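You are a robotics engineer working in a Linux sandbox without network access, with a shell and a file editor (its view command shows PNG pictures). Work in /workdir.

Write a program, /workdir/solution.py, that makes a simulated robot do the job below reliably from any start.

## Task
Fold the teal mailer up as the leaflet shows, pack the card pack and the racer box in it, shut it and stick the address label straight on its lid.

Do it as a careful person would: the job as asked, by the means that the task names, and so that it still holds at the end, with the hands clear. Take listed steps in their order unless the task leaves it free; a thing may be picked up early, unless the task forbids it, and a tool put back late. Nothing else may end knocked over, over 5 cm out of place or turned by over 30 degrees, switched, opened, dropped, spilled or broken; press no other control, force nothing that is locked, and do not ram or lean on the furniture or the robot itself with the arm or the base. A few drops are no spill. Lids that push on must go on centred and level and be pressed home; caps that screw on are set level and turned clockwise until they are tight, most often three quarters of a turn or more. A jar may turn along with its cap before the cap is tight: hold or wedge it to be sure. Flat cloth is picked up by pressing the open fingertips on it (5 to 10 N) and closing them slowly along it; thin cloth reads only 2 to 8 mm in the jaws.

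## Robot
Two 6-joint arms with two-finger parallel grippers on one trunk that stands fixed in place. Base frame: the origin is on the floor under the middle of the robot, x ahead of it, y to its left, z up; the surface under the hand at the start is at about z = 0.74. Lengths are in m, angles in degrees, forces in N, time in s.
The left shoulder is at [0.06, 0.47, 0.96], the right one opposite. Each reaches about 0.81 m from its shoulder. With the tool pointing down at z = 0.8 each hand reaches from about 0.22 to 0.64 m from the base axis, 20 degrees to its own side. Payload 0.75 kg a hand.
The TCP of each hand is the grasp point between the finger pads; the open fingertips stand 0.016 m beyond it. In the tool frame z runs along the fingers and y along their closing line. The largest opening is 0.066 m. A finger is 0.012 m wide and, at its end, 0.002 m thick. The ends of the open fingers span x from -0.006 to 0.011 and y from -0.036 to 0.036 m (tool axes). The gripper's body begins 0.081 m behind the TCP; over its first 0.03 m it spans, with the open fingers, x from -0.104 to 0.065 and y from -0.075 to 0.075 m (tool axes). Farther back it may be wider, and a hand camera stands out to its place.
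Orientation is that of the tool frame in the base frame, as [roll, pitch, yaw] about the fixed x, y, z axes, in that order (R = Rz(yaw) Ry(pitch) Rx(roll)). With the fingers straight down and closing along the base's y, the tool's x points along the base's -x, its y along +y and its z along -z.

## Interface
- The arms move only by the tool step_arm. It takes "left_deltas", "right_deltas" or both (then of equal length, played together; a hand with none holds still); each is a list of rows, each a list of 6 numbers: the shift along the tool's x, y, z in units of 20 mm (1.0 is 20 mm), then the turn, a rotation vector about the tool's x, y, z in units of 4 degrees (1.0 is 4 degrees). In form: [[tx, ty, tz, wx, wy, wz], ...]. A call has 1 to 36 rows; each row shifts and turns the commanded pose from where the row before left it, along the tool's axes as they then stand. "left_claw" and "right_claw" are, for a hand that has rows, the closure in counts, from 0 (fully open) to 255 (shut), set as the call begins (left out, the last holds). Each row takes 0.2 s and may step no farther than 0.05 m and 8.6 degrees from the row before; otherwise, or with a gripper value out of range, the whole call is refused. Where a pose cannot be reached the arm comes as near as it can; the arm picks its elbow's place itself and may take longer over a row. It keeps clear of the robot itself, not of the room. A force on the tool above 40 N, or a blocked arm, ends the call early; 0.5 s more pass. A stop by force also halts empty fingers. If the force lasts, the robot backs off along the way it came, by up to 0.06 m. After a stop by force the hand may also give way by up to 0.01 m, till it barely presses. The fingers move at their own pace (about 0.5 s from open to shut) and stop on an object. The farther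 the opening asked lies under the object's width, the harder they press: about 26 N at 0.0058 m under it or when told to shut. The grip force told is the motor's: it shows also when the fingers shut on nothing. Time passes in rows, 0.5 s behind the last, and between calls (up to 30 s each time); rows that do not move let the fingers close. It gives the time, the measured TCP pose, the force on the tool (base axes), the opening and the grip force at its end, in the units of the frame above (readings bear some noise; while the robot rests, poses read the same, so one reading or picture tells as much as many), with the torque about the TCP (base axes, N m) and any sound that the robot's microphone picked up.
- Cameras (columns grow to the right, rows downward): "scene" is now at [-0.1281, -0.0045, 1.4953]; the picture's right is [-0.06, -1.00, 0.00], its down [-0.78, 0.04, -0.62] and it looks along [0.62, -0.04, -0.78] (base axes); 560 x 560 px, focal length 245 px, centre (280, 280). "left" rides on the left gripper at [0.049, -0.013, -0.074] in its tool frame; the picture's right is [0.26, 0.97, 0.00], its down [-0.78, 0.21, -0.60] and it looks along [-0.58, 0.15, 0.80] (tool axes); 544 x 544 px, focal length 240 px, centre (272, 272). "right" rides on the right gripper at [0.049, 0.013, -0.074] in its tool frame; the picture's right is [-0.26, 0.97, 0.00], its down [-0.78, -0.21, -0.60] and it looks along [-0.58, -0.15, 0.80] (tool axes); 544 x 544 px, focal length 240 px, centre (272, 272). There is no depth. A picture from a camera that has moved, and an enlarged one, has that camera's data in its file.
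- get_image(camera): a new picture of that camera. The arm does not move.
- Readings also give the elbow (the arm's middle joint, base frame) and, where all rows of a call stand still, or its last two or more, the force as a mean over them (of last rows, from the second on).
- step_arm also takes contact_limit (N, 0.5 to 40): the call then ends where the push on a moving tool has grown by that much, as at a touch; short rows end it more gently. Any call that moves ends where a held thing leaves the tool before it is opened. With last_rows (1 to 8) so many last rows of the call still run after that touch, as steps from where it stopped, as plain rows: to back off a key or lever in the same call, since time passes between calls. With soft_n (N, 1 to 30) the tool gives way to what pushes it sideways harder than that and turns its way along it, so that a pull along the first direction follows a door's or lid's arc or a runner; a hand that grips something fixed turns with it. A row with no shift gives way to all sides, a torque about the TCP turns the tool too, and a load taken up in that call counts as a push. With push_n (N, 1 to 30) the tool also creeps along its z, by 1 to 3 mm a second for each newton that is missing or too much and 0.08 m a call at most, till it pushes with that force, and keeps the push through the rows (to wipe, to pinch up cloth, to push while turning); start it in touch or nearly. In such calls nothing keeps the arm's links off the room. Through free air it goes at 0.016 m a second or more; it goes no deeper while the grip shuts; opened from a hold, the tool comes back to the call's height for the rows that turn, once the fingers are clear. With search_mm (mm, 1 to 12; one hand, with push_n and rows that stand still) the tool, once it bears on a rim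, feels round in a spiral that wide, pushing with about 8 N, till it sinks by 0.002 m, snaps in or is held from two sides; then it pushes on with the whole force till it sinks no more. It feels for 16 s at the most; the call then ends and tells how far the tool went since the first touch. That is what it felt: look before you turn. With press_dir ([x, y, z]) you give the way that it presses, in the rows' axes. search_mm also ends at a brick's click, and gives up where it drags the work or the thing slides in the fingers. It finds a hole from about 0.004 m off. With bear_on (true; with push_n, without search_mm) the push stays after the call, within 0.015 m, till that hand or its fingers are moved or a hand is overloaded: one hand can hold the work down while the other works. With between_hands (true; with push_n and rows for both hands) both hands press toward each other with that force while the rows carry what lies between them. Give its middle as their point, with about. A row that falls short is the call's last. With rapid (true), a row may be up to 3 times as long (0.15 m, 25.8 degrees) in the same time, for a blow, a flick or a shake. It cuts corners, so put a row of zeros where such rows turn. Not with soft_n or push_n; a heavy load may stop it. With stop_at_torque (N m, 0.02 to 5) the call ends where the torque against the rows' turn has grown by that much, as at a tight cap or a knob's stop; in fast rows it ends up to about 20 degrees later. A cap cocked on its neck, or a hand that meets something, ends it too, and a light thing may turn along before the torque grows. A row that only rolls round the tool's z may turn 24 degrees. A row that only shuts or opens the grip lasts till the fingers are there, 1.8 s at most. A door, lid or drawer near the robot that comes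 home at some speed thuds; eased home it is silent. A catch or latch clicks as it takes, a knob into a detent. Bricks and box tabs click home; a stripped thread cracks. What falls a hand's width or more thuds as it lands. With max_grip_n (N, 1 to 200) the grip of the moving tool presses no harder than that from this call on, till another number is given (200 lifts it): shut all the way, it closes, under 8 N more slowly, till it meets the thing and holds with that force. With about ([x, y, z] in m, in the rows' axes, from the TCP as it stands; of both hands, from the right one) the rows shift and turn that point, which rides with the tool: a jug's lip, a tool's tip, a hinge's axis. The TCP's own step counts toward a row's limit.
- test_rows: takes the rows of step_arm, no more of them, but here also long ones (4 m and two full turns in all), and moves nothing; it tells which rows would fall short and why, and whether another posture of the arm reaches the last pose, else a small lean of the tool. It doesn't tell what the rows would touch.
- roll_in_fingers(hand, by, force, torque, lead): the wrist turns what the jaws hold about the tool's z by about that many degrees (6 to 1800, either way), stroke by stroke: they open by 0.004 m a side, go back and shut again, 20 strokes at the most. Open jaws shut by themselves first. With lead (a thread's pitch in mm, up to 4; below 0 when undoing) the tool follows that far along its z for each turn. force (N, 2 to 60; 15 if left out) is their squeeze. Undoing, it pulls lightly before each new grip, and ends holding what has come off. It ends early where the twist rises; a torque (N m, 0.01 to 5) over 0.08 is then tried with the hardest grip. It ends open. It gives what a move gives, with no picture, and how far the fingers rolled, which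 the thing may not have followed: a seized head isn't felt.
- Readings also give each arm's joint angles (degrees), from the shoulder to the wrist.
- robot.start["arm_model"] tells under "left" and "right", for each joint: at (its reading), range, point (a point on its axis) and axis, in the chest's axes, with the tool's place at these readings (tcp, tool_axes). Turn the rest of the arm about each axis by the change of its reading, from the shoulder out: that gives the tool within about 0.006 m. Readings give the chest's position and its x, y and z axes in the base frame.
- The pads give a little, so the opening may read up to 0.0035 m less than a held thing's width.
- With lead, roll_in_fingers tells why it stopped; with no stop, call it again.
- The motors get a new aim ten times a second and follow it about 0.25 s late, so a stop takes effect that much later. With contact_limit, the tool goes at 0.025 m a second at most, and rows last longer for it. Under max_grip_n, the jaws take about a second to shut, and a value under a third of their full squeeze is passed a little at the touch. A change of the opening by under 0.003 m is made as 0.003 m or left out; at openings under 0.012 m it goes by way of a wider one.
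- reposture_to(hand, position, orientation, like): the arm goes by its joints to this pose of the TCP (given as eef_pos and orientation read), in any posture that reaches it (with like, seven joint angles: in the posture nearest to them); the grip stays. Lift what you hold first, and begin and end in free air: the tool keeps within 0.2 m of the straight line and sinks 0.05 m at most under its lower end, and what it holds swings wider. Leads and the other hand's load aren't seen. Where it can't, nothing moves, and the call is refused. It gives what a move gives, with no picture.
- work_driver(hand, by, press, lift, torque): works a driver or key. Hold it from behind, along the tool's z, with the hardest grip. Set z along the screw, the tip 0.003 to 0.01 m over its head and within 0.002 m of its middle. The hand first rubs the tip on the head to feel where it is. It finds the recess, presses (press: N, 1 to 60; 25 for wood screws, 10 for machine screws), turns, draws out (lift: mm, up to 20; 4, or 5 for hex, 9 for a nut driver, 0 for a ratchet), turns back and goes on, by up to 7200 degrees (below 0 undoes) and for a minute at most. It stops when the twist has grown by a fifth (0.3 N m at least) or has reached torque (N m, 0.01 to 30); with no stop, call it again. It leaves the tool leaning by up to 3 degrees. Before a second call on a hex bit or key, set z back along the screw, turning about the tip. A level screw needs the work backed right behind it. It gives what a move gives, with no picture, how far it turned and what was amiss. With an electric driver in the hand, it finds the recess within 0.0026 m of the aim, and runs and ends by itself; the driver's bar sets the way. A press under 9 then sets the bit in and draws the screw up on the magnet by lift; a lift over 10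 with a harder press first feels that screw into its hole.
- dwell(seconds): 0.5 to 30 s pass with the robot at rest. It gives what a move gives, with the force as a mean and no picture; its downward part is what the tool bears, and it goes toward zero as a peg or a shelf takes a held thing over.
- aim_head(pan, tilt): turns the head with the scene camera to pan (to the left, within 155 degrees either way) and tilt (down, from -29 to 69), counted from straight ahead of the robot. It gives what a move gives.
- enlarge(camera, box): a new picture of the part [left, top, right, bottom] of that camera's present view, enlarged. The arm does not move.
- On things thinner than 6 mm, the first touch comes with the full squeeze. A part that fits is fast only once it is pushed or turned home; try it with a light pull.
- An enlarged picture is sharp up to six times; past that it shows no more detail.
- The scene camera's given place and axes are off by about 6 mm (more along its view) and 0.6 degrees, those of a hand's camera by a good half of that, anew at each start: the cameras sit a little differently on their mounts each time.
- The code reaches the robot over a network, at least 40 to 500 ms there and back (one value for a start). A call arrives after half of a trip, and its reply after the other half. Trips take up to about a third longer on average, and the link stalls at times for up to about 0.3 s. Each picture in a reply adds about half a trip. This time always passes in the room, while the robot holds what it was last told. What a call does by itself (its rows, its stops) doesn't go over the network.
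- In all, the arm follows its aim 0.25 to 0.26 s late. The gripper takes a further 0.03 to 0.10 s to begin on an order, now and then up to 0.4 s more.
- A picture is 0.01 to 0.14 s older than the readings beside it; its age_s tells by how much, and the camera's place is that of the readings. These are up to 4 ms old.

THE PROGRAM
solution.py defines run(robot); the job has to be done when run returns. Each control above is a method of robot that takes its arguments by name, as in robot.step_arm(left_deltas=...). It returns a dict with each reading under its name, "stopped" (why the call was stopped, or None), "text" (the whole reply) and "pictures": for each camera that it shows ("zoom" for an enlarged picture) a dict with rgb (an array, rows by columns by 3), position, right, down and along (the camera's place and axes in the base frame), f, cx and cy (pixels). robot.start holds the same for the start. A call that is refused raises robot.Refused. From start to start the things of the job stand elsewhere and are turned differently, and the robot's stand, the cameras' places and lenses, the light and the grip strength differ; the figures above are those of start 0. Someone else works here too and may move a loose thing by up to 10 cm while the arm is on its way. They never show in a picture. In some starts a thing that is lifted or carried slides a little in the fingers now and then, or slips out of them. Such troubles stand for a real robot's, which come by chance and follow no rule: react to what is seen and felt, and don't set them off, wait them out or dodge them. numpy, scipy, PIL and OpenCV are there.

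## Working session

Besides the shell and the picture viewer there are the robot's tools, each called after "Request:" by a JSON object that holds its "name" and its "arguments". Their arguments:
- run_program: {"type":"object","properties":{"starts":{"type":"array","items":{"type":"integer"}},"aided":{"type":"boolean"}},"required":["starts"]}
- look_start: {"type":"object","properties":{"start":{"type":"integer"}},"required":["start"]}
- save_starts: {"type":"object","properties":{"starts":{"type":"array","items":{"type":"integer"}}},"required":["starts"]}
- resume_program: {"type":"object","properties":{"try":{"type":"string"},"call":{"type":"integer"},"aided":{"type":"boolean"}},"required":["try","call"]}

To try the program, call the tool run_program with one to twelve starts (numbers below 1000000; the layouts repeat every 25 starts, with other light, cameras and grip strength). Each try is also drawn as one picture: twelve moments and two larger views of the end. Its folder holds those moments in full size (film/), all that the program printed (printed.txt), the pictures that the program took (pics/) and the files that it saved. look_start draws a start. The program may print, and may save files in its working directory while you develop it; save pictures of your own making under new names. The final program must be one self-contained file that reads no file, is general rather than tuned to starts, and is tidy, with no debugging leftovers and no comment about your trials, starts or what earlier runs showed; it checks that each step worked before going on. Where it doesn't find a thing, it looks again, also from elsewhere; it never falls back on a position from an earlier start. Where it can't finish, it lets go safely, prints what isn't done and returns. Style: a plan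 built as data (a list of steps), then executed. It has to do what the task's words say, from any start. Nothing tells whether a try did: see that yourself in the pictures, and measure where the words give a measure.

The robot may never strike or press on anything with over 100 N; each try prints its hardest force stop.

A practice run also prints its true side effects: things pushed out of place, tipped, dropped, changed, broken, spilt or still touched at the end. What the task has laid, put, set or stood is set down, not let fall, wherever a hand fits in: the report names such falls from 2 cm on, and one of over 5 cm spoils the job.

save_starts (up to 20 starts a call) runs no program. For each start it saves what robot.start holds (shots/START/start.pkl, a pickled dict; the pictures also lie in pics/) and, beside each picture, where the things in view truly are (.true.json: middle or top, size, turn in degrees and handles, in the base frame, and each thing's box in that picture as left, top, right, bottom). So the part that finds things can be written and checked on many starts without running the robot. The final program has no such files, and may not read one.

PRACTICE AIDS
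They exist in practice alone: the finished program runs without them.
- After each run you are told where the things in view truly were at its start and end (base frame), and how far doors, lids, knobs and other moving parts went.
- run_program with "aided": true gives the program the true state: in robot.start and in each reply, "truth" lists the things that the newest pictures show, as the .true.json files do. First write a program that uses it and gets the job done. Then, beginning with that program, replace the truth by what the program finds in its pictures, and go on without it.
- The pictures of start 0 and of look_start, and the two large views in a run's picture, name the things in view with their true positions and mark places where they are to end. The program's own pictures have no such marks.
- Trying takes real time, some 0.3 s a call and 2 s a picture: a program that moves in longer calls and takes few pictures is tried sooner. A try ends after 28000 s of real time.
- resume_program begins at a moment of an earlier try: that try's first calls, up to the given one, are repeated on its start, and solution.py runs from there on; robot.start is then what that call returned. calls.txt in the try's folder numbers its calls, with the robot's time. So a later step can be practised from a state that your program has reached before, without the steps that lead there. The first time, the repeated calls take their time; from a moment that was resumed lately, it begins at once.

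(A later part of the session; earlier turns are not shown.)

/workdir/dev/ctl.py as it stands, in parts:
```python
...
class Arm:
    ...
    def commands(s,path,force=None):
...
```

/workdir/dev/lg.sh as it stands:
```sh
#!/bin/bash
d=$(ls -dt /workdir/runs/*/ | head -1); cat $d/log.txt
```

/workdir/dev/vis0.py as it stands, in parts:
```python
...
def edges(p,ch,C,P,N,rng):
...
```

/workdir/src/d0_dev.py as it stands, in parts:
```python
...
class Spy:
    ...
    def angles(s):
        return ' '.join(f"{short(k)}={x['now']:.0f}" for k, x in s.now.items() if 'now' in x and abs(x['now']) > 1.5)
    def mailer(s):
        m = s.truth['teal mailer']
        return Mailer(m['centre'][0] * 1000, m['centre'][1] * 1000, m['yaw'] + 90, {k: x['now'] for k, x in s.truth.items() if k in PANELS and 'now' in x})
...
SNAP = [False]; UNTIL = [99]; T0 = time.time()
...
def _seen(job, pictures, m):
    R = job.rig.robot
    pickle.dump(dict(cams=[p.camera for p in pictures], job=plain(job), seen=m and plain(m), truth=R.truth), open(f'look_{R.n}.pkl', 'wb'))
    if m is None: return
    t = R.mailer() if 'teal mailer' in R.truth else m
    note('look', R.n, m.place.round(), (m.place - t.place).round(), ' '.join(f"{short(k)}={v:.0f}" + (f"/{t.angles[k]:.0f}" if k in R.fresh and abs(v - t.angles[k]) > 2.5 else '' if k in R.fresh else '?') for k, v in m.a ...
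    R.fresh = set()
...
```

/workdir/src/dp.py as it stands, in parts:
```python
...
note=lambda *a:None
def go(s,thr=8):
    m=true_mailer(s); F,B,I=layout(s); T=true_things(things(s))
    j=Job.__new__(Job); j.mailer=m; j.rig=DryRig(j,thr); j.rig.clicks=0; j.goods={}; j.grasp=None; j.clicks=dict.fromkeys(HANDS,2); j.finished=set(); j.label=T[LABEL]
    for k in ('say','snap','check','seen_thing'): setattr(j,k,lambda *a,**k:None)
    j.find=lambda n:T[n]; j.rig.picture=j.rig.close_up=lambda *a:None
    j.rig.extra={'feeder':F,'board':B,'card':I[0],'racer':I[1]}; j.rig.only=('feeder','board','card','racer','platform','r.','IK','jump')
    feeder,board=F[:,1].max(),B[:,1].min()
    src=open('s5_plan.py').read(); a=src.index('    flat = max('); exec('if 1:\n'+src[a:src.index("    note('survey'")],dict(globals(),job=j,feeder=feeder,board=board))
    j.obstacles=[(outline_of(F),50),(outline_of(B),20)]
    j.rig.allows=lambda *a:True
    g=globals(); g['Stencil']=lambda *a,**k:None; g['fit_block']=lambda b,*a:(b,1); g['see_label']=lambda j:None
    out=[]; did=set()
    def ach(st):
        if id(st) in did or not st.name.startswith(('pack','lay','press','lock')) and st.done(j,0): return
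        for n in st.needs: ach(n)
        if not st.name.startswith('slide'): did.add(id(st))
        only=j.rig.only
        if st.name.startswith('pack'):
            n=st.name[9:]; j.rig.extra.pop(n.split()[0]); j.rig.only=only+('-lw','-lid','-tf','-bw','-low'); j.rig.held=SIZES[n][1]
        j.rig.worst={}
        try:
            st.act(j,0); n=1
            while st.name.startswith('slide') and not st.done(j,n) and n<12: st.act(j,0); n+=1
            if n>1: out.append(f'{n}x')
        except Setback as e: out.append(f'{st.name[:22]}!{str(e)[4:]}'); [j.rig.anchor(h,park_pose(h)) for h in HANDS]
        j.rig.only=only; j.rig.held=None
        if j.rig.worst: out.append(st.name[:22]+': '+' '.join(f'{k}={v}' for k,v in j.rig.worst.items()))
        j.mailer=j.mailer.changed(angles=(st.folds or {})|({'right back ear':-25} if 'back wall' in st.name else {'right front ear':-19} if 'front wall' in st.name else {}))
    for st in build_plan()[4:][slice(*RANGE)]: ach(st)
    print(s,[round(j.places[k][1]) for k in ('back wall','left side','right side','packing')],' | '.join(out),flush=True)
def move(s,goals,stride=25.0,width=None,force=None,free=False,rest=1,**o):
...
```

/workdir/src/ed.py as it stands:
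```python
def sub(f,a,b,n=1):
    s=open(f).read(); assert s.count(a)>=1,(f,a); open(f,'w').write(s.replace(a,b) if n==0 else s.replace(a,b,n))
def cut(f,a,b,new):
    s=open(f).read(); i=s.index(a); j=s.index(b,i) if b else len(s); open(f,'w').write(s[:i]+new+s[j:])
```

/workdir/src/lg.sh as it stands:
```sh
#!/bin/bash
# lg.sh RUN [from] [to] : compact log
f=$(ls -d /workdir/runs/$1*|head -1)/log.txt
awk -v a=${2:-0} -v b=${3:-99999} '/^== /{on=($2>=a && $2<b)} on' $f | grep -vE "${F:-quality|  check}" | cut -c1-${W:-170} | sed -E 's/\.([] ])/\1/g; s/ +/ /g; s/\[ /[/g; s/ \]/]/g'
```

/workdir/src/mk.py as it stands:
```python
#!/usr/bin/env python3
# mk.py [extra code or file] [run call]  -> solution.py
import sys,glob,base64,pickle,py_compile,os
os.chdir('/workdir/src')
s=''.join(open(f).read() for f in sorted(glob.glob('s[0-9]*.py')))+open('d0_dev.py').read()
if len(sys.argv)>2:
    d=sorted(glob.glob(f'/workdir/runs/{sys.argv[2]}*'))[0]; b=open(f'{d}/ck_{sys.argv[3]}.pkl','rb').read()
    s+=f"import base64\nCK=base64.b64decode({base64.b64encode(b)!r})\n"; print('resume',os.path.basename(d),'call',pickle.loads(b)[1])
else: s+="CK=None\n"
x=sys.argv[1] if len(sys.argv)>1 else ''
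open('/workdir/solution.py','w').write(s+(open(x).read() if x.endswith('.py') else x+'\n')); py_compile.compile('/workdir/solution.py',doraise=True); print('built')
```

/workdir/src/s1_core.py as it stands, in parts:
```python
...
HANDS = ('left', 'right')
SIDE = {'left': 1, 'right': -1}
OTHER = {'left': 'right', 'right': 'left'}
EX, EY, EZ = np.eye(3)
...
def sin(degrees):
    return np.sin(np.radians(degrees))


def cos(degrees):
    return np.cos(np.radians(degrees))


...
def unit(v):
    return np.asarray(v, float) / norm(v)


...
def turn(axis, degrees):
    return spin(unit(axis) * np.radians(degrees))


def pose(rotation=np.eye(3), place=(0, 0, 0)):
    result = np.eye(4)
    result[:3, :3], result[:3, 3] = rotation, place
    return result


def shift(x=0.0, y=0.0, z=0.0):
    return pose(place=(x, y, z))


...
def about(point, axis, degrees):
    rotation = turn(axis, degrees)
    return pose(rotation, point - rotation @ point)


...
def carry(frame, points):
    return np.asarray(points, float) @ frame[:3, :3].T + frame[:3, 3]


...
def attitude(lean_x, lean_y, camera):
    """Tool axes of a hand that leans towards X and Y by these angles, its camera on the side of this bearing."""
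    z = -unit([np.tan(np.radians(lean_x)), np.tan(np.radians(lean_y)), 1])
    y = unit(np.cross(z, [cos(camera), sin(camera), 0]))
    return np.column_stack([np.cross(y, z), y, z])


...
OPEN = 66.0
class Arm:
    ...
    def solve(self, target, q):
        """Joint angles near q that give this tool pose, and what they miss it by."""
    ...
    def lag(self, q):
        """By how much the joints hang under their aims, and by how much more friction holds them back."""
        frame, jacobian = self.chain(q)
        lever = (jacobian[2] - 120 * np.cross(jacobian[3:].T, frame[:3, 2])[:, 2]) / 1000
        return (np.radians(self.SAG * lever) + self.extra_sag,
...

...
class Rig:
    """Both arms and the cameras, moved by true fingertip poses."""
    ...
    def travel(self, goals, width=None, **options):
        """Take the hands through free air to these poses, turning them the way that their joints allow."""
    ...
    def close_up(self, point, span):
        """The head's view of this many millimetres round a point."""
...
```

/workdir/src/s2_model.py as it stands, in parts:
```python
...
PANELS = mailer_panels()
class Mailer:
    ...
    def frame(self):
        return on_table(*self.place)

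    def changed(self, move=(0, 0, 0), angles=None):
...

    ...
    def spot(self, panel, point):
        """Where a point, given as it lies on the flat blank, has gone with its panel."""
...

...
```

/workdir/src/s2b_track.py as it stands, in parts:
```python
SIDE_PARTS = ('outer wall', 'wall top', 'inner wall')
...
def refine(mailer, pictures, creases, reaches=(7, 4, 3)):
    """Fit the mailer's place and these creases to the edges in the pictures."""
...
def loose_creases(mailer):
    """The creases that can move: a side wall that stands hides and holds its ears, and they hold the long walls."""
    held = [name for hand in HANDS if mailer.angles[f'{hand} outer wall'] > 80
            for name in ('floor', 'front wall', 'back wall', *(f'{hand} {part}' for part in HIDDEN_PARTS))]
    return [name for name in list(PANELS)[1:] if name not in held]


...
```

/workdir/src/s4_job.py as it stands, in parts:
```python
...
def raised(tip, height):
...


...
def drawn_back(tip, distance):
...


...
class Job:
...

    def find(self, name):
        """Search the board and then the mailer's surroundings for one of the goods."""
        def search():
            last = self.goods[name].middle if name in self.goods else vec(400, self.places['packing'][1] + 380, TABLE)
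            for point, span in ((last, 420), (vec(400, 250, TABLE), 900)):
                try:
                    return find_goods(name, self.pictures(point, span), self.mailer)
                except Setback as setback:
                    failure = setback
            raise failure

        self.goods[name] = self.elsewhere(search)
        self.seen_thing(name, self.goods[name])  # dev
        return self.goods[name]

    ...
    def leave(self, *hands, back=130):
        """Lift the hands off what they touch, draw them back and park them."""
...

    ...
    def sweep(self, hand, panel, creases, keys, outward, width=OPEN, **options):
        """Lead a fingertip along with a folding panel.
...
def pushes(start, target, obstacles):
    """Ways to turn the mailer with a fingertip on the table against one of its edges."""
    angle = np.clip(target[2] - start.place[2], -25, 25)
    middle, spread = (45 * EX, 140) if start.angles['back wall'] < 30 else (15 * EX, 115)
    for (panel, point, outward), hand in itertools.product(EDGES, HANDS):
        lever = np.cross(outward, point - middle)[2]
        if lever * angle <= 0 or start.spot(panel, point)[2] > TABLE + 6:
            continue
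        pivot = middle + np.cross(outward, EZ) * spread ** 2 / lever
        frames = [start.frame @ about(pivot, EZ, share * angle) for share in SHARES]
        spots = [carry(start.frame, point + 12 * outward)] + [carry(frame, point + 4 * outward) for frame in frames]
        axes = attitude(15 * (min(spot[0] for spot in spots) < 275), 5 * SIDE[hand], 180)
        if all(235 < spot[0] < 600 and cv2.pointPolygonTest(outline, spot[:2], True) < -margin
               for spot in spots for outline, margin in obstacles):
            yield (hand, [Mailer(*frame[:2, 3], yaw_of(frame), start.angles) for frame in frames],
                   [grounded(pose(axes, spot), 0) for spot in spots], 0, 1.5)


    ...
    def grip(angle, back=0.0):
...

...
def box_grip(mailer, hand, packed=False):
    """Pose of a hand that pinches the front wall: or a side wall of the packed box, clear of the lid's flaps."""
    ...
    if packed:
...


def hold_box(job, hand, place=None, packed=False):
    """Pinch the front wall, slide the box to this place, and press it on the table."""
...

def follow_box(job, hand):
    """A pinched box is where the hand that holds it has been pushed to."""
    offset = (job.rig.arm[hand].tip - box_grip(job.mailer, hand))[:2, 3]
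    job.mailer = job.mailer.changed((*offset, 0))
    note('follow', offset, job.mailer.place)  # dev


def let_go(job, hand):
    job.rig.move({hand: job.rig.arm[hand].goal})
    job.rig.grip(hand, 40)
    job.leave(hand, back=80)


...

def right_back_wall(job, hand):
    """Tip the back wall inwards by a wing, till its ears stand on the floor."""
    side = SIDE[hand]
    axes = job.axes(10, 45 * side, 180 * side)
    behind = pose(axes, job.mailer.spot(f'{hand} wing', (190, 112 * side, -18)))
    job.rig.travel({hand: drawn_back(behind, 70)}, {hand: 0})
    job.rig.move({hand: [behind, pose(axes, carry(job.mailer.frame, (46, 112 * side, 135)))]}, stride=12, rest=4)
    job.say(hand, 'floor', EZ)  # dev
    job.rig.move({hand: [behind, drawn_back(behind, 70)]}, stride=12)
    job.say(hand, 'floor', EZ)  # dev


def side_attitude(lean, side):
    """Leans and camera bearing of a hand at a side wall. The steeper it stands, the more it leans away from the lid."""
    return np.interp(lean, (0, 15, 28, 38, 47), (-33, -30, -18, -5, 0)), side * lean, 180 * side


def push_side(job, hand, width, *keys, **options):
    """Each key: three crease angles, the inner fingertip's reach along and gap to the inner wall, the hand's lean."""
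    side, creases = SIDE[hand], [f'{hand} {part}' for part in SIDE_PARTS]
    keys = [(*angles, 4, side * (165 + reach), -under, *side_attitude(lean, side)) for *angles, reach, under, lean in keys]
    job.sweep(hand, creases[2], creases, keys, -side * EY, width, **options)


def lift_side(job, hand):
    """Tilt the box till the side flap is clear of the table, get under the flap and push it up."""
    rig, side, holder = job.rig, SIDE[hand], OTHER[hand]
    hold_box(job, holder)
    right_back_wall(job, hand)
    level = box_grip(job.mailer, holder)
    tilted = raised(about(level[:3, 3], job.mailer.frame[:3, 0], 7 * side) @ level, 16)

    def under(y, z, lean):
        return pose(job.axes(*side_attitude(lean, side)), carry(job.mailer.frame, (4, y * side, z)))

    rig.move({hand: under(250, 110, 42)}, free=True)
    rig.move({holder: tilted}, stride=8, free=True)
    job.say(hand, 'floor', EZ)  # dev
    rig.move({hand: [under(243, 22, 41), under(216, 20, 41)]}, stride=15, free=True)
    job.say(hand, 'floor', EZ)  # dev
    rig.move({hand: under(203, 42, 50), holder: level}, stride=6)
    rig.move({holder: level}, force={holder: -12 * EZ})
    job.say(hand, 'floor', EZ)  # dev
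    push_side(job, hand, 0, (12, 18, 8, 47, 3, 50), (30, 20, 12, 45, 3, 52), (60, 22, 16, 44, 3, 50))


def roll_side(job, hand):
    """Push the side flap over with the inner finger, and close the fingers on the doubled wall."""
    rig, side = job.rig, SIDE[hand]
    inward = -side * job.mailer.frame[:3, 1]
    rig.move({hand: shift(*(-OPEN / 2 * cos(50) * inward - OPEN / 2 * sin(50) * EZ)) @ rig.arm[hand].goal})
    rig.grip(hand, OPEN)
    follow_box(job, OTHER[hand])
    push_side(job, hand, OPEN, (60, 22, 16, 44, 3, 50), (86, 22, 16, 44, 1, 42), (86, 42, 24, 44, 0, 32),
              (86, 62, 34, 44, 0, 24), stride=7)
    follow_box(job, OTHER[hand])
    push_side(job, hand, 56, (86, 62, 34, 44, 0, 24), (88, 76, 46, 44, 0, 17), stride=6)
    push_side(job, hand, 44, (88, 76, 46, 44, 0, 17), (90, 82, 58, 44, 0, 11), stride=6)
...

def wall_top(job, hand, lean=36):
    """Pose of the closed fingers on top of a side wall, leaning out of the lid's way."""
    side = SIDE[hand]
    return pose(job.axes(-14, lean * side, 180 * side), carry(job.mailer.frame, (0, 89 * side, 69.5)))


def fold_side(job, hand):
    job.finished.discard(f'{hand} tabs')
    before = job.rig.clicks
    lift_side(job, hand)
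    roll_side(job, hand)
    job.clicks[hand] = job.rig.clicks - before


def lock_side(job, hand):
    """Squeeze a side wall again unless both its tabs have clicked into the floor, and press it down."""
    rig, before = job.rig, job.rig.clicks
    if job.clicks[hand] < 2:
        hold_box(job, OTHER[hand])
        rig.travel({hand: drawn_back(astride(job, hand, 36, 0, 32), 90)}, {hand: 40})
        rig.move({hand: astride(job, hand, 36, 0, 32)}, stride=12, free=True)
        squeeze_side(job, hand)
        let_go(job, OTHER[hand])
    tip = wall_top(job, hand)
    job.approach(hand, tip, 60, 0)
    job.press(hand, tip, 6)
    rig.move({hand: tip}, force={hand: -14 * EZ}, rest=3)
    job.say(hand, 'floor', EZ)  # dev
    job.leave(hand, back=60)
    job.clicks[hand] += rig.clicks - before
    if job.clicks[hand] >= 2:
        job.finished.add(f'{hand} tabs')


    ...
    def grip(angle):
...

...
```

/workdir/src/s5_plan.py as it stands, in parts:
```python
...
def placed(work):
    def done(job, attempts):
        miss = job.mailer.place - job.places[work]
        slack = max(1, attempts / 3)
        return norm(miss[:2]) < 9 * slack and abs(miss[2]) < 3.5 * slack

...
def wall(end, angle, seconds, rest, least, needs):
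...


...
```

```bash
cd /workdir/src; export OMP_NUM_THREADS=1; python3 - <<'E'
from ed import *
f='s4_job.py'
sub(f,"""        axes = attitude(15 * (min(spot[0] for spot in spots) < 275), 5 * SIDE[hand], 180)
""","""        trailing = 12 * unit(spots[-1] - spots[0])
        axes = attitude(max(trailing[0], 15 * (min(spot[0] for spot in spots) < 275)), trailing[1], 180)
""")
sub(f,'''"""Ways to turn the mailer with a fingertip on the table against one of its edges."""''','''"""Ways to turn the mailer with a fingertip against one of its edges. The tip trails, or it would dig into the table."""''')
sub(f,"    def find(self, name):",'''    def glance(self, *creases):
        """Follow the mailer and these creases while the hands are at work on it."""
        self.mailer = refine(self.mailer, [self.rig.close_up(carry(self.mailer.frame, (20, 0, 80)), 500)], creases, (12, 7, 4, 3))
        self.seen([], self.mailer)  # dev

    def find(self, name):''')
cut(f,"def follow_box","def let_go","")
cut(f,"def right_back_wall","def side_attitude",'''def right_back_wall(job, hand):
    """Tip the back wall inwards by a wing till it is all but upright. Any farther, and the side flap would catch the wing."""
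    rig, side = job.rig, SIDE[hand]
    job.glance('back wall')
    if job.mailer.angles['back wall'] > 86.5:
        return
    axes = job.axes(10, 45 * side, 180 * side)
    behind = pose(axes, job.mailer.spot(f'{hand} wing', (190, 112 * side, -18)))
    rig.travel({hand: drawn_back(behind, 70)}, {hand: 0})
    for x in (64, 59, 54, 47):
        rig.move({hand: [behind, pose(axes, carry(job.mailer.frame, (x, 112 * side, 135)))]}, stride=8, rest=3)
        rig.move({hand: behind}, stride=12)
        job.mailer.angles['back wall'] = max(job.mailer.angles['back wall'], 86)
        job.glance('back wall')
        if job.mailer.angles['back wall'] > 86.5:
            break
    rig.move({hand: drawn_back(behind, 70)})


''')
cut(f,"def push_side","def wall_top",'''def push_side(job, hand, width, *keys, **options):
    """Each key: three crease angles, the inner fingertip's reach along and gap to the inner wall, the hand's lean."""
    side, creases = SIDE[hand], [f'{hand} {part}' for part in SIDE_PARTS]
    now = [job.mailer.angles[name] for name in creases]
    keys = [(*np.maximum(angles, now), 4, side * (165 + reach), -under, *side_attitude(lean, side))
            for *angles, reach, under, lean in keys]
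    job.sweep(hand, creases[2], creases, keys, -side * EY, width, **options)


def beside(job, hand, y, z, lean):
    return pose(job.axes(*side_attitude(lean, SIDE[hand])), carry(job.mailer.frame, (4, y * SIDE[hand], z)))


def lift_side(job, hand):
    """Tilt the box till the side flap is clear of the table, get under the flap and lift it."""
    rig, holder = job.rig, OTHER[hand]
    level = box_grip(job.mailer, holder)
    rig.move({holder: raised(about(level[:3, 3], job.mailer.frame[:3, 0], 7 * SIDE[hand]) @ level, 16)}, stride=8, free=True)
    rig.move({hand: [beside(job, hand, 243, 22, 41), beside(job, hand, 216, 20, 41)]}, stride=15, free=True)
    job.say(hand, 'floor', EZ)  # dev
    rig.move({hand: beside(job, hand, 203, 42, 50), holder: level}, stride=6)
    rig.move({holder: level}, force={holder: -12 * EZ})
    job.say(hand, 'floor', EZ)  # dev


def roll_side(job, hand):
    """Push the side flap up, and then over the ears with the inner finger, till the fingers are astride it."""
    rig, side = job.rig, SIDE[hand]
    inward = -side * job.mailer.frame[:3, 1]
    push_side(job, hand, 0, (12, 18, 8, 47, 3, 50), (30, 20, 12, 45, 3, 52), (60, 22, 16, 44, 3, 50))
    rig.move({hand: shift(*(-OPEN / 2 * cos(50) * inward - OPEN / 2 * sin(50) * EZ)) @ rig.arm[hand].goal})
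    rig.grip(hand, OPEN)
    push_side(job, hand, OPEN, (60, 22, 16, 44, 3, 50), (86, 22, 16, 44, 1, 42), (86, 42, 24, 44, 0, 32),
              (86, 62, 34, 44, 0, 24), stride=7)
    job.mailer = job.mailer.changed(angles=dict(zip((f'{hand} {part}' for part in SIDE_PARTS), (88, 70, 20))))
    job.glance()
    push_side(job, hand, 56, (86, 62, 34, 44, 0, 24), (88, 76, 46, 44, 0, 17), stride=6)
    push_side(job, hand, 44, (88, 76, 46, 44, 0, 17), (90, 82, 58, 44, 0, 11), stride=6)


def astride(job, hand, width, level, lean=0):
    """Pose of a hand over a side wall, with its outer finger against the wall."""
    return beside(job, hand, 94.7 - width / 2, level, lean)


def squeeze_side(job, hand):
    """Close hard on the doubled wall, which takes its tabs over the floor, then draw them into their slots with a light grip."""
    rig, inward = job.rig, -SIDE[hand] * job.mailer.frame[:3, 1]
    for width, lean in ((30, 8), (18, 4), (12, 3)):
        rig.move({hand: astride(job, hand, width, 26, lean)}, stride=4, width={hand: width}, force={hand: inward - 3 * EZ}, rest=3)
        job.say(hand, 'floor', SIDE[hand] * EY)  # dev
    rig.grip(hand, 0)
    job.say(hand, 'floor', SIDE[hand] * EY)  # dev
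    rig.move({hand: astride(job, hand, 10, 26)}, width={hand: 0}, rest=3, max_grip_n=7)
    job.say(hand, 'floor', SIDE[hand] * EY)  # dev
    rig.move({hand: astride(job, hand, 10, 14)}, stride=3, force={hand: -10 * EZ}, rest=3)
    job.say(hand, 'floor', SIDE[hand] * EY)  # dev
    rig.move({hand: astride(job, hand, 20, 20)}, width={hand: 26}, max_grip_n=200)
    job.say(hand, 'floor', SIDE[hand] * EY)  # dev
    rig.move({hand: astride(job, hand, 40, 40)}, width={hand: OPEN}, stride=8)
    job.leave(hand)


''')
cut(f,"def fold_side","def lock_side",'''def fold_side(job, hand):
    job.finished.discard(f'{hand} tabs')
    before = job.rig.clicks
    hold_box(job, OTHER[hand])
    right_back_wall(job, hand)
    job.rig.travel({hand: beside(job, hand, 250, 110, 42)}, {hand: 0})
    if job.mailer.angles[f'{hand} outer wall'] < 20:
        lift_side(job, hand)
    roll_side(job, hand)
    squeeze_side(job, hand)
    let_go(job, OTHER[hand])
    job.clicks[hand] = job.rig.clicks - before


''')
sub(f,"""        rig.travel({hand: drawn_back(astride(job, hand, 36, 0, 32), 90)}, {hand: 40})
        rig.move({hand: astride(job, hand, 36, 0, 32)}, stride=12, free=True)
""","""        right_back_wall(job, hand)
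        rig.travel({hand: drawn_back(astride(job, hand, 36, 32), 90)}, {hand: 50})
        rig.move({hand: astride(job, hand, 36, 32)}, stride=12, free=True)
""")
f='s2b_track.py'
sub(f,"""    return [name for name in list(PANELS)[1:] if name not in held]""","""    held += [f'{hand} wall top' for hand in HANDS if mailer.angles[f'{hand} outer wall'] < 15]
    return [name for name in list(PANELS)[1:] if name not in held]""")
f='s5_plan.py'
sub(f,"""        slack = max(1, attempts / 3)
""","""        slack = max(1.0 if job.mailer.angles['front wall'] > 60 else 1.35, attempts / 3)
""")
sub('d0_dev.py',"    pickle.dump(dict(cams","    if pictures: pickle.dump(dict(cams")
sub('d0_dev.py',"note('look', R.n,","note('look' if pictures else ' glance', R.n,")
sub('dp.py',"('say','snap','check','seen_thing')","('say','snap','check','seen_thing','glance')")
E
python3 mk.py "SNAP[0]=True" 077_start13 324;  (python3 dp.py "range(0,25,2)" > /tmp/a.txt 2>&1 & python3 dp.py "range(1,25,2)" > /tmp/b.txt 2>&1; wait); cat /tmp/a.txt /tmp/b.txt | cut -c1-250 | sed -E 's/ +/ /g; s/[0-9]x \| //g'
```

```text
resume 077_start13 call 324
built
0 [-35, -55, 41, -10] 2x
2 [-33, -53, 88, -10] 3x
4 [-39, -49, 101, -10] 2x
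6 [-60, -80, -50, -10] 2x
8 [-51, -71, 3, -10] take the label off its: r.f--platform=0 r.f--feeder=0 r.f+-feeder=0
10 [-73, -93, 16, -10] pack the card pack: l.d405-lw=0
12 [-100, -100, 44, -10] fold the front wall: l.cube-board=5
14 [-43, -63, 40, -10] 2x
16 [-45, -65, 62, -10] 4x
18 [-32, -52, 39, -10] fold the front wall: l.cube-board=8
20 [0, 0, 140, 20] 2x
22 [-39, -49, 101, -10] 4x
24 [-42, -62, 74, -10] 2x
1 [0, -12, 25, 13] 3x
3 [0, 0, 106, 20] 4x
5 [0, 0, 73, 20] 3x
7 [0, 0, 133, 20] 2x
9 [-34, -54, 48, -10] 2x
11 [0, -14, 122, 11] pack the racer box: l.d405-lw=5
13 [-1, -21, 109, 4] fold the front wall: l.cube-board=6
15 [-46, -66, 46, -10] 2x
17 [0, 0, 121, 20] 
19 [-78, -79, 71, -10] fold the front wall: l.rail-card=7 l.cube-board=5
21 [-57, -77, 24, -10] 2x
23 [0, 0, 114, 20] 2x
```

Request:
{"name": "resume_program", "arguments": {"try": "077_start13", "call": 324, "aided": true}}

```text
start 13: the program ran to its end; ended at 969 s after 232 calls; force stops 0; side effects: none; picture: runs/078_start13/film.png
truly, at the start (base frame, m): teal mailer middle [0.348, 0.0, 0.741], turned -90.0 degrees; card pack middle [0.345, 0.323, 0.758], turned -6.0 degrees; teal mailer inside top [0.352, 0.0, 0.743], turned -90.0 degrees; racer box middle [0.365, 0.452, 0.76], turned -13.0 degrees; address label middle [0.278, -0.348, 0.815], turned -99.0 degrees; teal mailer right outer wall middle [0.347, -0.126, 0.741], turned to -0.0 degrees (shut 90.0, open 0.0); teal mailer left inner wall middle [0.348, 0.197, 0.741], turned to 0.0 degrees (shut 90.0, open 0.0); teal mailer right wall top middle [0.347, -0.162, 0.741], turned to 0.0 degrees (shut 90.0, open 0.0); teal mailer right front ear middle [0.26, -0.115, 0.741], turned to -0.0 degrees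 (shut 90.0, open 0.0); teal mailer left wall top middle [0.348, 0.162, 0.741], turned to 0.0 degrees (shut 90.0, open 0.0); teal mailer right back ear middle [0.435, -0.115, 0.741], turned to 0.0 degrees (shut 90.0, open 0.0); teal mailer right inner wall middle [0.347, -0.197, 0.741], turned to 0.0 degrees (shut 90.0, open 0.0); teal mailer left outer wall middle [0.348, 0.126, 0.741], turned to -0.0 degrees (shut 90.0, open 0.0); teal mailer front wall middle [0.259, 0.0, 0.741], turned to 0.0 degrees (shut 90.0, open 0.0); teal mailer back wall middle [0.437, 0.0, 0.741], turned to -0.0 degrees (shut 90.0, open 0.0); teal mailer left back ear middle [0.436, 0.115, 0.741], turned to 0.0 degrees (shut 90.0, open 0.0)
truly, at the end (base frame, m): teal mailer middle [0.396, -0.011, 0.741], turned -91.0 degrees; card pack middle [0.345, 0.323, 0.758], turned -6.0 degrees; teal mailer inside top [0.4, -0.011, 0.743], turned -91.0 degrees; racer box middle [0.365, 0.452, 0.76], turned -13.0 degrees; address label middle [0.278, -0.348, 0.815], turned -99.0 degrees; label feeder middle [0.319, -0.355, 0.777], turned -99.0 degrees; teal mailer right lid wing middle [0.455, -0.118, 0.862], turned to 0.0 degrees (shut 90.0, open 0.0); teal mailer left inner wall middle [0.399, 0.142, 0.79], turned to 69.1 degrees (shut 90.0, open 0.0); teal mailer right inner wall middle [0.391, -0.208, 0.744], turned to 1.1 degrees (shut 90.0, open 0.0); teal mailer left lid wing middle [0.46, 0.094, 0.861], turned to 0.9 degrees (shut 90.0, open 0.0); order board middle [0.355, 0.392, 0.744], turned -9.0 degrees; teal mailer right wall top middle [0.392, -0.173, 0.742], turned to 1.2 degrees (shut 90.0, open 0.0); teal mailer left wall top middle [0.399, 0.149, 0.757], turned to 25.4 degrees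 (shut 90.0, open 0.0); teal mailer right front ear middle [0.328, -0.123, 0.773], turned to -19.5 degrees (shut 90.0, open 0.0); teal mailer right back ear middle [0.46, -0.126, 0.772], turned to -20.4 degrees (shut 90.0, open 0.0); teal mailer right outer wall middle [0.393, -0.137, 0.742], turned to 0.6 degrees (shut 90.0, open 0.0)
truly, parts that move: teal mailer right outer wall turns from 90 (shut) to 0 (open) degrees: -0 at the start, -0 to 8.2 on the way, 0.6 at the end; teal mailer left inner wall turns from 90 (shut) to 0 (open) degrees: 0 at the start, 0 to 123.3 on the way, 69.1 at the end; teal mailer right wall top turns from 90 (shut) to 0 (open) degrees: 0 at the start, 0 to 2 on the way, 1.2 at the end; teal mailer right front ear turns from 90 (shut) to 0 (open) degrees: -0 at the start, -38.4 to 0.3 on the way, -19.5 at the end; teal mailer left wall top turns from 90 (shut) to 0 (open) degrees: 0 at the start, 0 to 99 on the way, 25.4 at the end; teal mailer right back ear turns from 90 (shut) to 0 (open) degrees: 0 at the start, -40.6 to 0 on the way, -20.4 at the end; teal mailer right inner wall turns from 90 (shut) to 0 (open) degrees: 0 at the start, -0.2 to 1.3 on the way, 1.1 at the end; teal mailer left outer wall turns from 90 (shut) to 0 (open) degrees: -0 at the start, -0.1 to 90.4 on the way, 11.5 at the end
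```

```bash
cd /workdir; F="quality|check|trouble|jump" src/lg.sh 078 | sed -E 's/ r[fb]e=-[0-9]+//g' | cut -c1-135 | head -64
```

```text
== 324 t602 r507 roll the left side wall over the ears #0.0
 glance 333 [385 -15 -0] [-3 1 -0] fw=90 bw=80 lfe=83 lbe=85/82 liw=5/1
 glance 337 [385 -15 -0] [-3 2 -0] fw=90 bw=90 lfe=83 lbe=85/82 liw=5?
 say 342 fw=86 row=4 bw=89 lbe=82 at [389 -18 0] tip [0.7 220 19.7] F [-6 4 5] w 0.0
 say 345 liw=7 fw=90 lwt=8 low=16 bw=89 lbe=82 lfe=81 at [390 -23 -1] tip [-3.8 211.8 41.6] F [-7 2 4] w 0.0
 say 347 liw=7 fw=89 lwt=8 low=65 lbe=86 lfe=87 bw=86 at [390 -23 -1] tip [-1.7 208.7 -2.2] F [-4 5 -1] w 0.0
 say 351 lwt=72 liw=12 low=90 lbe=90 lfe=90 fw=90 bw=86 at [390 -23 -1] tip [1.3 198.1 -1.9] F [-3 5 5] w 65.7
 glance 352 [388 -23 -1] [-2 -0 0] fw=90 bw=90/86 lfe=83/90 lbe=85/90 low=88 lwt=70 liw=20/12
 say 354 lwt=98 liw=14 low=90 lbe=90 lfe=90 fw=90 bw=86 at [390 -23 -1] tip [2.3 206.5 -1.6] F [-4 7 5] w 55.9
STOP 355 stopped in row 5 (left hand): the held thing left the tool; the commanded pose is now the measured one
 say 357 liw=31 lwt=99 low=90 lbe=90 lfe=90 fw=90 bw=86 at [390 -24 -1] tip [2.6 205.5 -0.6] F [-5 7 0] w 44.1
 say 359 liw=48 lwt=99 low=90 lbe=90 lfe=90 fw=90 bw=86 at [393 -26 -2] tip [2.3 95.5 32.2] F [-4 11 6] w 30.8
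 say 361 liw=61 low=90 lwt=99 lbe=90 lfe=90 fw=90 bw=86 at [392 -26 -1] tip [4.2 95.6 32.8] F [-3 9 4] w 20.9
 say 363 liw=64 low=89 lwt=98 lbe=89 lfe=90 fw=90 bw=86 at [392 -26 -1] tip [2.8 96.5 32.9] F [2 1 5] w 19.8
 say 365 liw=64 low=89 lwt=97 lbe=89 lfe=90 fw=90 bw=86 at [392 -26 -1] tip [2.8 96.3 32.9] F [2 -0 5] w 19.4
 say 367 liw=65 lwt=97 low=89 lbe=89 lfe=90 fw=90 bw=86 at [391 -25 -1] tip [2.9 96.5 34.5] F [-5 10 2] w 20.1
 say 369 liw=66 low=89 lwt=96 lfe=90 lbe=89 fw=90 bw=86 at [391 -25 -1] tip [2.4 96.6 20.5] F [-1 2 15] w 24.7
 say 371 liw=64 low=89 lfe=90 lwt=98 lbe=89 fw=90 bw=86 at [391 -25 -1] tip [0.5 96.8 19.4] F [-1 2 0] w 26.6
look 383 [392 -17 -2] [-3 1 -0] fw=89 bw=85 lfe=91/86 lbe=83 low=48 lwt=66/37 liw=7/38
== 383 t690 r629 slide the mailer into place for the left side #0.0
look 402 [391 -10 -0] [-3 2 -0] fw=88 bw=84 lfe=93/85 lbe=83 low=48? lwt=61/37 liw=12/38 riw=5/1
== 402 t725 r661 roll the left side wall over the ears #1.0
 glance 411 [393 -12 -0] [-2 1 -0] fw=88 bw=84 lfe=93/86 lbe=83 low=48? lwt=61? liw=12? riw=5/1
 glance 415 [392 -13 -0] [-2 1 -0] fw=88 bw=89 lfe=93/86 lbe=83 low=48? lwt=61/37 liw=12/38 riw=5/1
 say 419 liw=38 lwt=46 fw=89 lbe=85 low=53 lfe=86 bw=88 at [394 -15 0] tip [2.5 215.5 -1.4] F [-8 6 4] w 0.0
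 say 423 liw=62 lfe=88 lbe=88 fw=90 low=15 lwt=83 bw=88 at [395 -21 -3] tip [-1.1 273.1 -6.9] F [4 -5 -2] w 65.7
 glance 424 [395 -19 -3] [-0 2 -0] fw=88 bw=89 lfe=93/88 lbe=83/88 low=88/15 lwt=70/83 liw=20/62 riw=5/1
 say 426 lbe=90 lfe=90 liw=72 fw=90 low=8 lwt=89 bw=88 at [396 -21 -3] tip [2.9 272.6 -9.9] F [0 1 4] w 55.5
 say 428 lbe=92 lfe=92 liw=75 fw=90 low=9 lwt=90 bw=87 at [395 -21 -3] tip [4.4 265.4 -7.9] F [-4 7 4] w 43.3
 say 430 lbe=95 lfe=95 liw=79 low=10 fw=90 lwt=94 bw=87 at [395 -21 -3] tip [3.2 96.8 21.1] F [-4 8 5] w 30.4
 say 432 lfe=97 lbe=97 liw=79 low=12 fw=90 lwt=94 bw=87 at [395 -21 -3] tip [0.9 95.6 21.8] F [-5 8 4] w 18.2
 say 434 lfe=96 lbe=96 liw=78 low=11 fw=90 lwt=92 bw=87 at [395 -21 -3] tip [2.4 95.7 23.8] F [-1 2 -4] w 11.4
 say 436 lbe=92 lfe=91 liw=74 low=6 fw=90 lwt=87 bw=87 at [395 -21 -3] tip [2.9 90.8 24.9] F [2 -4 -1] w 2.3
 say 438 lbe=91 lfe=90 liw=72 low=5 fw=90 lwt=84 bw=84 at [395 -21 -3] tip [4.3 92.3 26.9] F [-5 9 4] w 2.7
 say 440 lbe=92 lfe=92 liw=94 fw=90 lwt=69 bw=92 at [395 -21 -3] tip [3.3 90.8 13.2] F [-3 3 19] w 2.7
 say 442 lbe=91 lfe=87 liw=77 fw=90 lwt=64 bw=87 at [390 -16 -1] tip [10.4 92.4 20.6] F [-0 0 -6] w 25.5
look 452 [391 -12 -1] [-4 1 0] fw=90 bw=87 lfe=84/81 lbe=83 low=14/9 lwt=36/52 liw=68/52
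== 452 t805 r775 roll the left side wall over the ears #2.0
 glance 461 [391 -12 -1] [-3 1 0] fw=90 bw=87 lfe=84/81 lbe=83 low=14? lwt=36? liw=68?
 say 465 fw=86 lwt=52 low=13 row=4 liw=52 bw=87 lbe=82 lfe=81 at [391 -8 -1] tip [2.8 212.2 19.6] F [-7 3 4] w 0.0
 say 468 fw=90 lwt=52 liw=52 low=14 lbe=82 bw=86 lfe=81 at [393 -15 -1] tip [1.4 205.4 41.8] F [-7 2 4] w 0.0
 say 470 liw=52 fw=89 lbe=82 lfe=81 low=23 lwt=52 bw=86 at [393 -15 -1] tip [1.8 244.8 26.1] F [-7 6 4] w 0.0
 say 474 lbe=85 lfe=81 fw=89 liw=120 bw=86 lwt=14 at [388 -12 1] tip [7.9 294.1 49.8] F [4 -8 12] w 64.2
 glance 475 [386 -10 1] [-2 2 -0] fw=90 bw=87 lfe=84/81 lbe=83 low=88/-0 lwt=70/14 liw=20/120
 say 477 lbe=82 lfe=81 fw=90 liw=81 bw=86 lwt=35 at [386 -11 2] tip [11.6 258.1 80.7] F [-1 4 4] w 56.2
 say 479 lbe=83 lfe=81 fw=92 liw=86 bw=86 lwt=40 at [386 -11 2] tip [11.3 255.5 69.4] F [-1 5 5] w 44.1
 say 481 lbe=88 lfe=82 fw=92 liw=92 lwt=39 bw=86 at [385 -10 2] tip [12.2 94.3 26] F [-1 7 6] w 29.6
 say 483 lbe=86 lfe=86 liw=92 fw=92 lwt=40 bw=86 at [384 -10 2] tip [11.9 95.8 24.7] F [-1 8 4] w 17.9
 say 485 lbe=87 lfe=86 liw=91 fw=92 lwt=41 bw=86 at [384 -10 3] tip [13.4 94.8 25.5] F [1 4 -0] w 11.8
 say 487 lbe=90 lfe=87 low=12 fw=92 liw=68 lwt=32 bw=86 at [384 -11 2] tip [11.7 92.7 25.5] F [0 4 0] w 2.3
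 say 489 lbe=89 lfe=87 low=12 fw=92 liw=68 lwt=32 bw=85 at [384 -11 2] tip [11.5 94.2 26.8] F [-3 9 2] w 2.7
 say 491 lbe=88 low=9 lfe=86 fw=90 liw=70 lwt=32 bw=92 at [383 -10 3] tip [9.7 93.8 6.4] F [0 1 10] w 2.7
 say 493 lbe=85 lfe=83 low=12 fw=90 liw=67 lwt=32 bw=88 at [384 -11 2] tip [7.3 97.6 20.4] F [1 -2 -7] w 25.8
look 503 [392 -9 -1] [-3 1 -0] fw=89 bw=87 lfe=79 lbe=83 low=14/12 lwt=2/29 liw=91/65 riw=5/1
== 503 t883 r878 roll the left side wall over the ears #3.0
 glance 512 [392 -10 -1] [-3 1 1] fw=89 bw=87 lfe=79 lbe=83 low=14? lwt=2? liw=91? riw=5/1
 say 516 fw=85 lwt=29 liw=65 low=12 row=4 bw=87 lbe=82 lfe=81 at [395 -7 -2] tip [-0.7 213.5 21] F [-6 3 5] w 0.0
 say 519 fw=90 liw=65 lwt=29 low=12 lbe=82 lfe=81 bw=87 at [397 -12 -2] tip [-2.7 205 42] F [-7 2 5] w 0.0
 say 521 liw=70 lbe=82 fw=90 lfe=81 low=22 lwt=34 bw=87 at [397 -12 -2] tip [-2.4 242.2 33] F [-8 6 4] w 0.0
 say 525 lbe=82 lfe=81 fw=90 liw=123 bw=87 at [397 -11 -2] tip [3.2 285.2 62.8] F [9 -12 13] w 63.8
 glance 526 [395 -10 -2] [-2 1 0] fw=89 bw=87 lfe=79 lbe=83 low=88/-0 lwt=70/0 liw=20/123 riw=5?
 say 528 lbe=82 lfe=81 fw=90 liw=92 lwt=29 bw=87 at [396 -11 -1] tip [6.8 264.8 73] F [1 2 5] w 55.5
 say 530 lbe=83 lfe=81 fw=92 liw=94 lwt=35 bw=87 at [396 -11 -1] tip [7.2 260.8 62.5] F [-1 6 6] w 44.1
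 say 532 lbe=88 lfe=84 fw=92 liw=101 lwt=36 bw=87 at [395 -10 -1] tip [8.5 94 24.9] F [-0 5 5] w 30.0
```

```bash
cd /workdir/src; cat > /tmp/e.py <<'E'
SNAP[0]=False
_play=Rig.play
class Done(Exception): pass
def play(s,commands,width,options):
    try: _play(s,commands,width,options)
    except Slip:
        a=s.arm['left']; D=np.degrees
        note('at stop q',D(a.q),'sag',D(a.lag(a.q)[0]),'play',D(a.lag(a.q)[1]),a.force)
        for i,c in enumerate(commands['left']): note(i,D(a.solve(c,a.q)[0]-a.q))
        q0=a.q; s.grip('left',OPEN); note('moved',D(a.q-q0))
        Rig.play=_play; t=a.goal
        for g in (drawn_back(t,120),shift(20,20,20)@drawn_back(t,120)@pose(turn([1,1,1],8)),drawn_back(t,120)):
            s.move({'left':g},free=True); sag,pl=a.lag(a.q); note('bias',D(a.q+sag+pl*np.sign(a.run)-a.aim),(a.tip-a.goal)[:3,3])
        raise Done
Rig.play=play
E
python3 mk.py /tmp/e.py 077_start13 324
```

```text
resume 077_start13 call 324
built
```

Request:
{"name": "resume_program", "arguments": {"try": "077_start13", "call": 324}}

```text
start 13: the program ran to its end; ended at 660 s after 30 calls; force stops 0; side effects: order box front is still touched; picture: runs/079_start13/film.png
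truly, at the start (base frame, m): teal mailer middle [0.348, 0.0, 0.741], turned -90.0 degrees; card pack middle [0.345, 0.323, 0.758], turned -6.0 degrees; teal mailer inside top [0.352, 0.0, 0.743], turned -90.0 degrees; racer box middle [0.365, 0.452, 0.76], turned -13.0 degrees; address label middle [0.278, -0.348, 0.815], turned -99.0 degrees; teal mailer right outer wall middle [0.347, -0.126, 0.741], turned to -0.0 degrees (shut 90.0, open 0.0); teal mailer left inner wall middle [0.348, 0.197, 0.741], turned to 0.0 degrees (shut 90.0, open 0.0); teal mailer right wall top middle [0.347, -0.162, 0.741], turned to 0.0 degrees (shut 90.0, open 0.0); teal mailer right front ear middle [0.26, -0.115, 0.741], turned to -0.0 degrees (shut 90.0, open 0.0); teal mailer left wall top middle [0.348, 0.162, 0.741], turned to 0.0 degrees (shut 90.0, open 0.0); teal mailer right back ear middle [0.435, -0.115, 0.741], turned to 0.0 degrees (shut 90.0, open 0.0); teal mailer right inner wall middle [0.347, -0.197, 0.741], turned to 0.0 degrees (shut 90.0, open 0.0); teal mailer left outer wall middle [0.348, 0.126, 0.741], turned to -0.0 degrees (shut 90.0, open 0.0); teal mailer front wall middle [0.259, 0.0, 0.741], turned to 0.0 degrees (shut 90.0, open 0.0); teal mailer back wall middle [0.437, 0.0, 0.741], turned to -0.0 degrees (shut 90.0, open 0.0); teal mailer left back ear middle [0.436, 0.115, 0.741], turned to 0.0 degrees (shut 90.0, open 0.0)
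truly, at the end (base frame, m): teal mailer middle [0.389, -0.024, 0.742], turned -91.0 degrees; card pack middle [0.345, 0.323, 0.758], turned -6.0 degrees; teal mailer inside top [0.393, -0.024, 0.743], turned -91.0 degrees; racer box middle [0.365, 0.452, 0.76], turned -13.0 degrees; address label middle [0.278, -0.348, 0.815], turned -99.0 degrees; teal mailer front wall middle [0.332, -0.023, 0.774], turned to 90.3 degrees (shut 90.0, open 0.0); teal mailer right front ear middle [0.323, -0.137, 0.773], turned to -19.4 degrees (shut 90.0, open 0.0); teal mailer left inner wall middle [0.39, 0.093, 0.826], turned to 13.8 degrees (shut 90.0, open 0.0); teal mailer right outer wall middle [0.387, -0.15, 0.742], turned to 0.7 degrees (shut 90.0, open 0.0); teal mailer left wall top middle [0.39, 0.11, 0.795], turned to 55.4 degrees (shut 90.0, open 0.0); teal mailer back wall middle [0.448, -0.024, 0.774], turned to 85.8 degrees (shut 90.0, open 0.0); teal mailer left lid wing middle [0.455, 0.082, 0.861], turned to 0.3 degrees (shut 90.0, open 0.0); teal mailer left front ear middle [0.358, 0.068, 0.773], turned to 86.8 degrees (shut 90.0, open 0.0); teal mailer right wall top middle [0.387, -0.185, 0.742], turned to 1.2 degrees (shut 90.0, open 0.0); teal mailer right back ear middle [0.455, -0.138, 0.772], turned to -20.8 degrees (shut 90.0, open 0.0); teal mailer left outer wall middle [0.39, 0.09, 0.767], turned to 50.5 degrees (shut 90.0, open 0.0)
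truly, parts that move: teal mailer right outer wall turns from 90 (shut) to 0 (open) degrees: -0 at the start, -0 to 4.3 on the way, 0.7 at the end; teal mailer left inner wall turns from 90 (shut) to 0 (open) degrees: 0 at the start, 0 to 33.4 on the way, 13.8 at the end; teal mailer right wall top turns from 90 (shut) to 0 (open) degrees: 0 at the start, 0 to 1.3 on the way, 1.2 at the end; teal mailer right front ear turns from 90 (shut) to 0 (open) degrees: -0 at the start, -19.4 to -0 on the way, -19.4 at the end; teal mailer left wall top turns from 90 (shut) to 0 (open) degrees: 0 at the start, 0 to 98.9 on the way, 55.4 at the end; teal mailer right back ear turns from 90 (shut) to 0 (open) degrees: 0 at the start, -20.8 to 0 on the way, -20.8 at the end; teal mailer right inner wall turns from 90 (shut) to 0 (open) degrees: 0 at the start, -0.2 to 0 on the way, -0.2 at the end; teal mailer left outer wall turns from 90 (shut) to 0 (open) degrees: -0 at the start, -0 to 90.4 on the way, 50.5 at the end
```

```bash
cd /workdir; src/lg.sh 079 | tail -32 | grep -v -E "File|^ *(raise|return|step|try|squeeze|roll|job|self|rig|push|except)" | cut -c1-220
```

```text
STOP 350 stopped in row 5 (left hand): the held thing left the tool; the commanded pose is now the measured one
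trouble {'left': (array([59., 37., 96., -46., 28., 99]), (np.float64(5.526282552507584), np.float64(0.8422798804773957)))}
at stop q [58.84 37.02 96.24 -46.01 28.18 98.7] sag [0.13 -1.1 -0.51 -0.17 0.01 -0.11] play [0.12 0.85 0.45 0.16 0.24 0.16] [-0.5 1.1 0]
0 [-2.21 -2.53 1.93 7.02 -6.19 -6.09]
1 [-1.79 -2.12 0.63 8.37 -5.3 -7.22]
2 [-1.03 -1.35 0.08 4.67 -3.3 -4.02]
3 [-0.33 -0.62 -0.39 1.85 -1.29 -1.76]
4 [0.32 0.05 -0.78 -0.53 0.72 -0]
5 [0.32 0.05 -0.78 -0.53 0.72 -0]
moved [0.02 -0.03 0.03 -0.48 -0.16 0.39]
bias [0.16 -0.96 -0.19 -0.9 -0.22 0.16] [1.66 -3.71 10.27]
bias [-0 -1.12 -0.11 -0.07 -0.48 -0.55] [1.45 -3.07 10.81]
bias [0.35 -0.94 -0.29 -1.07 0.2 0.48] [0.99 -3.54 10.54]
olution.py", line 2068, in achieve
 achieve(job, need)
<run_path>.Done
```

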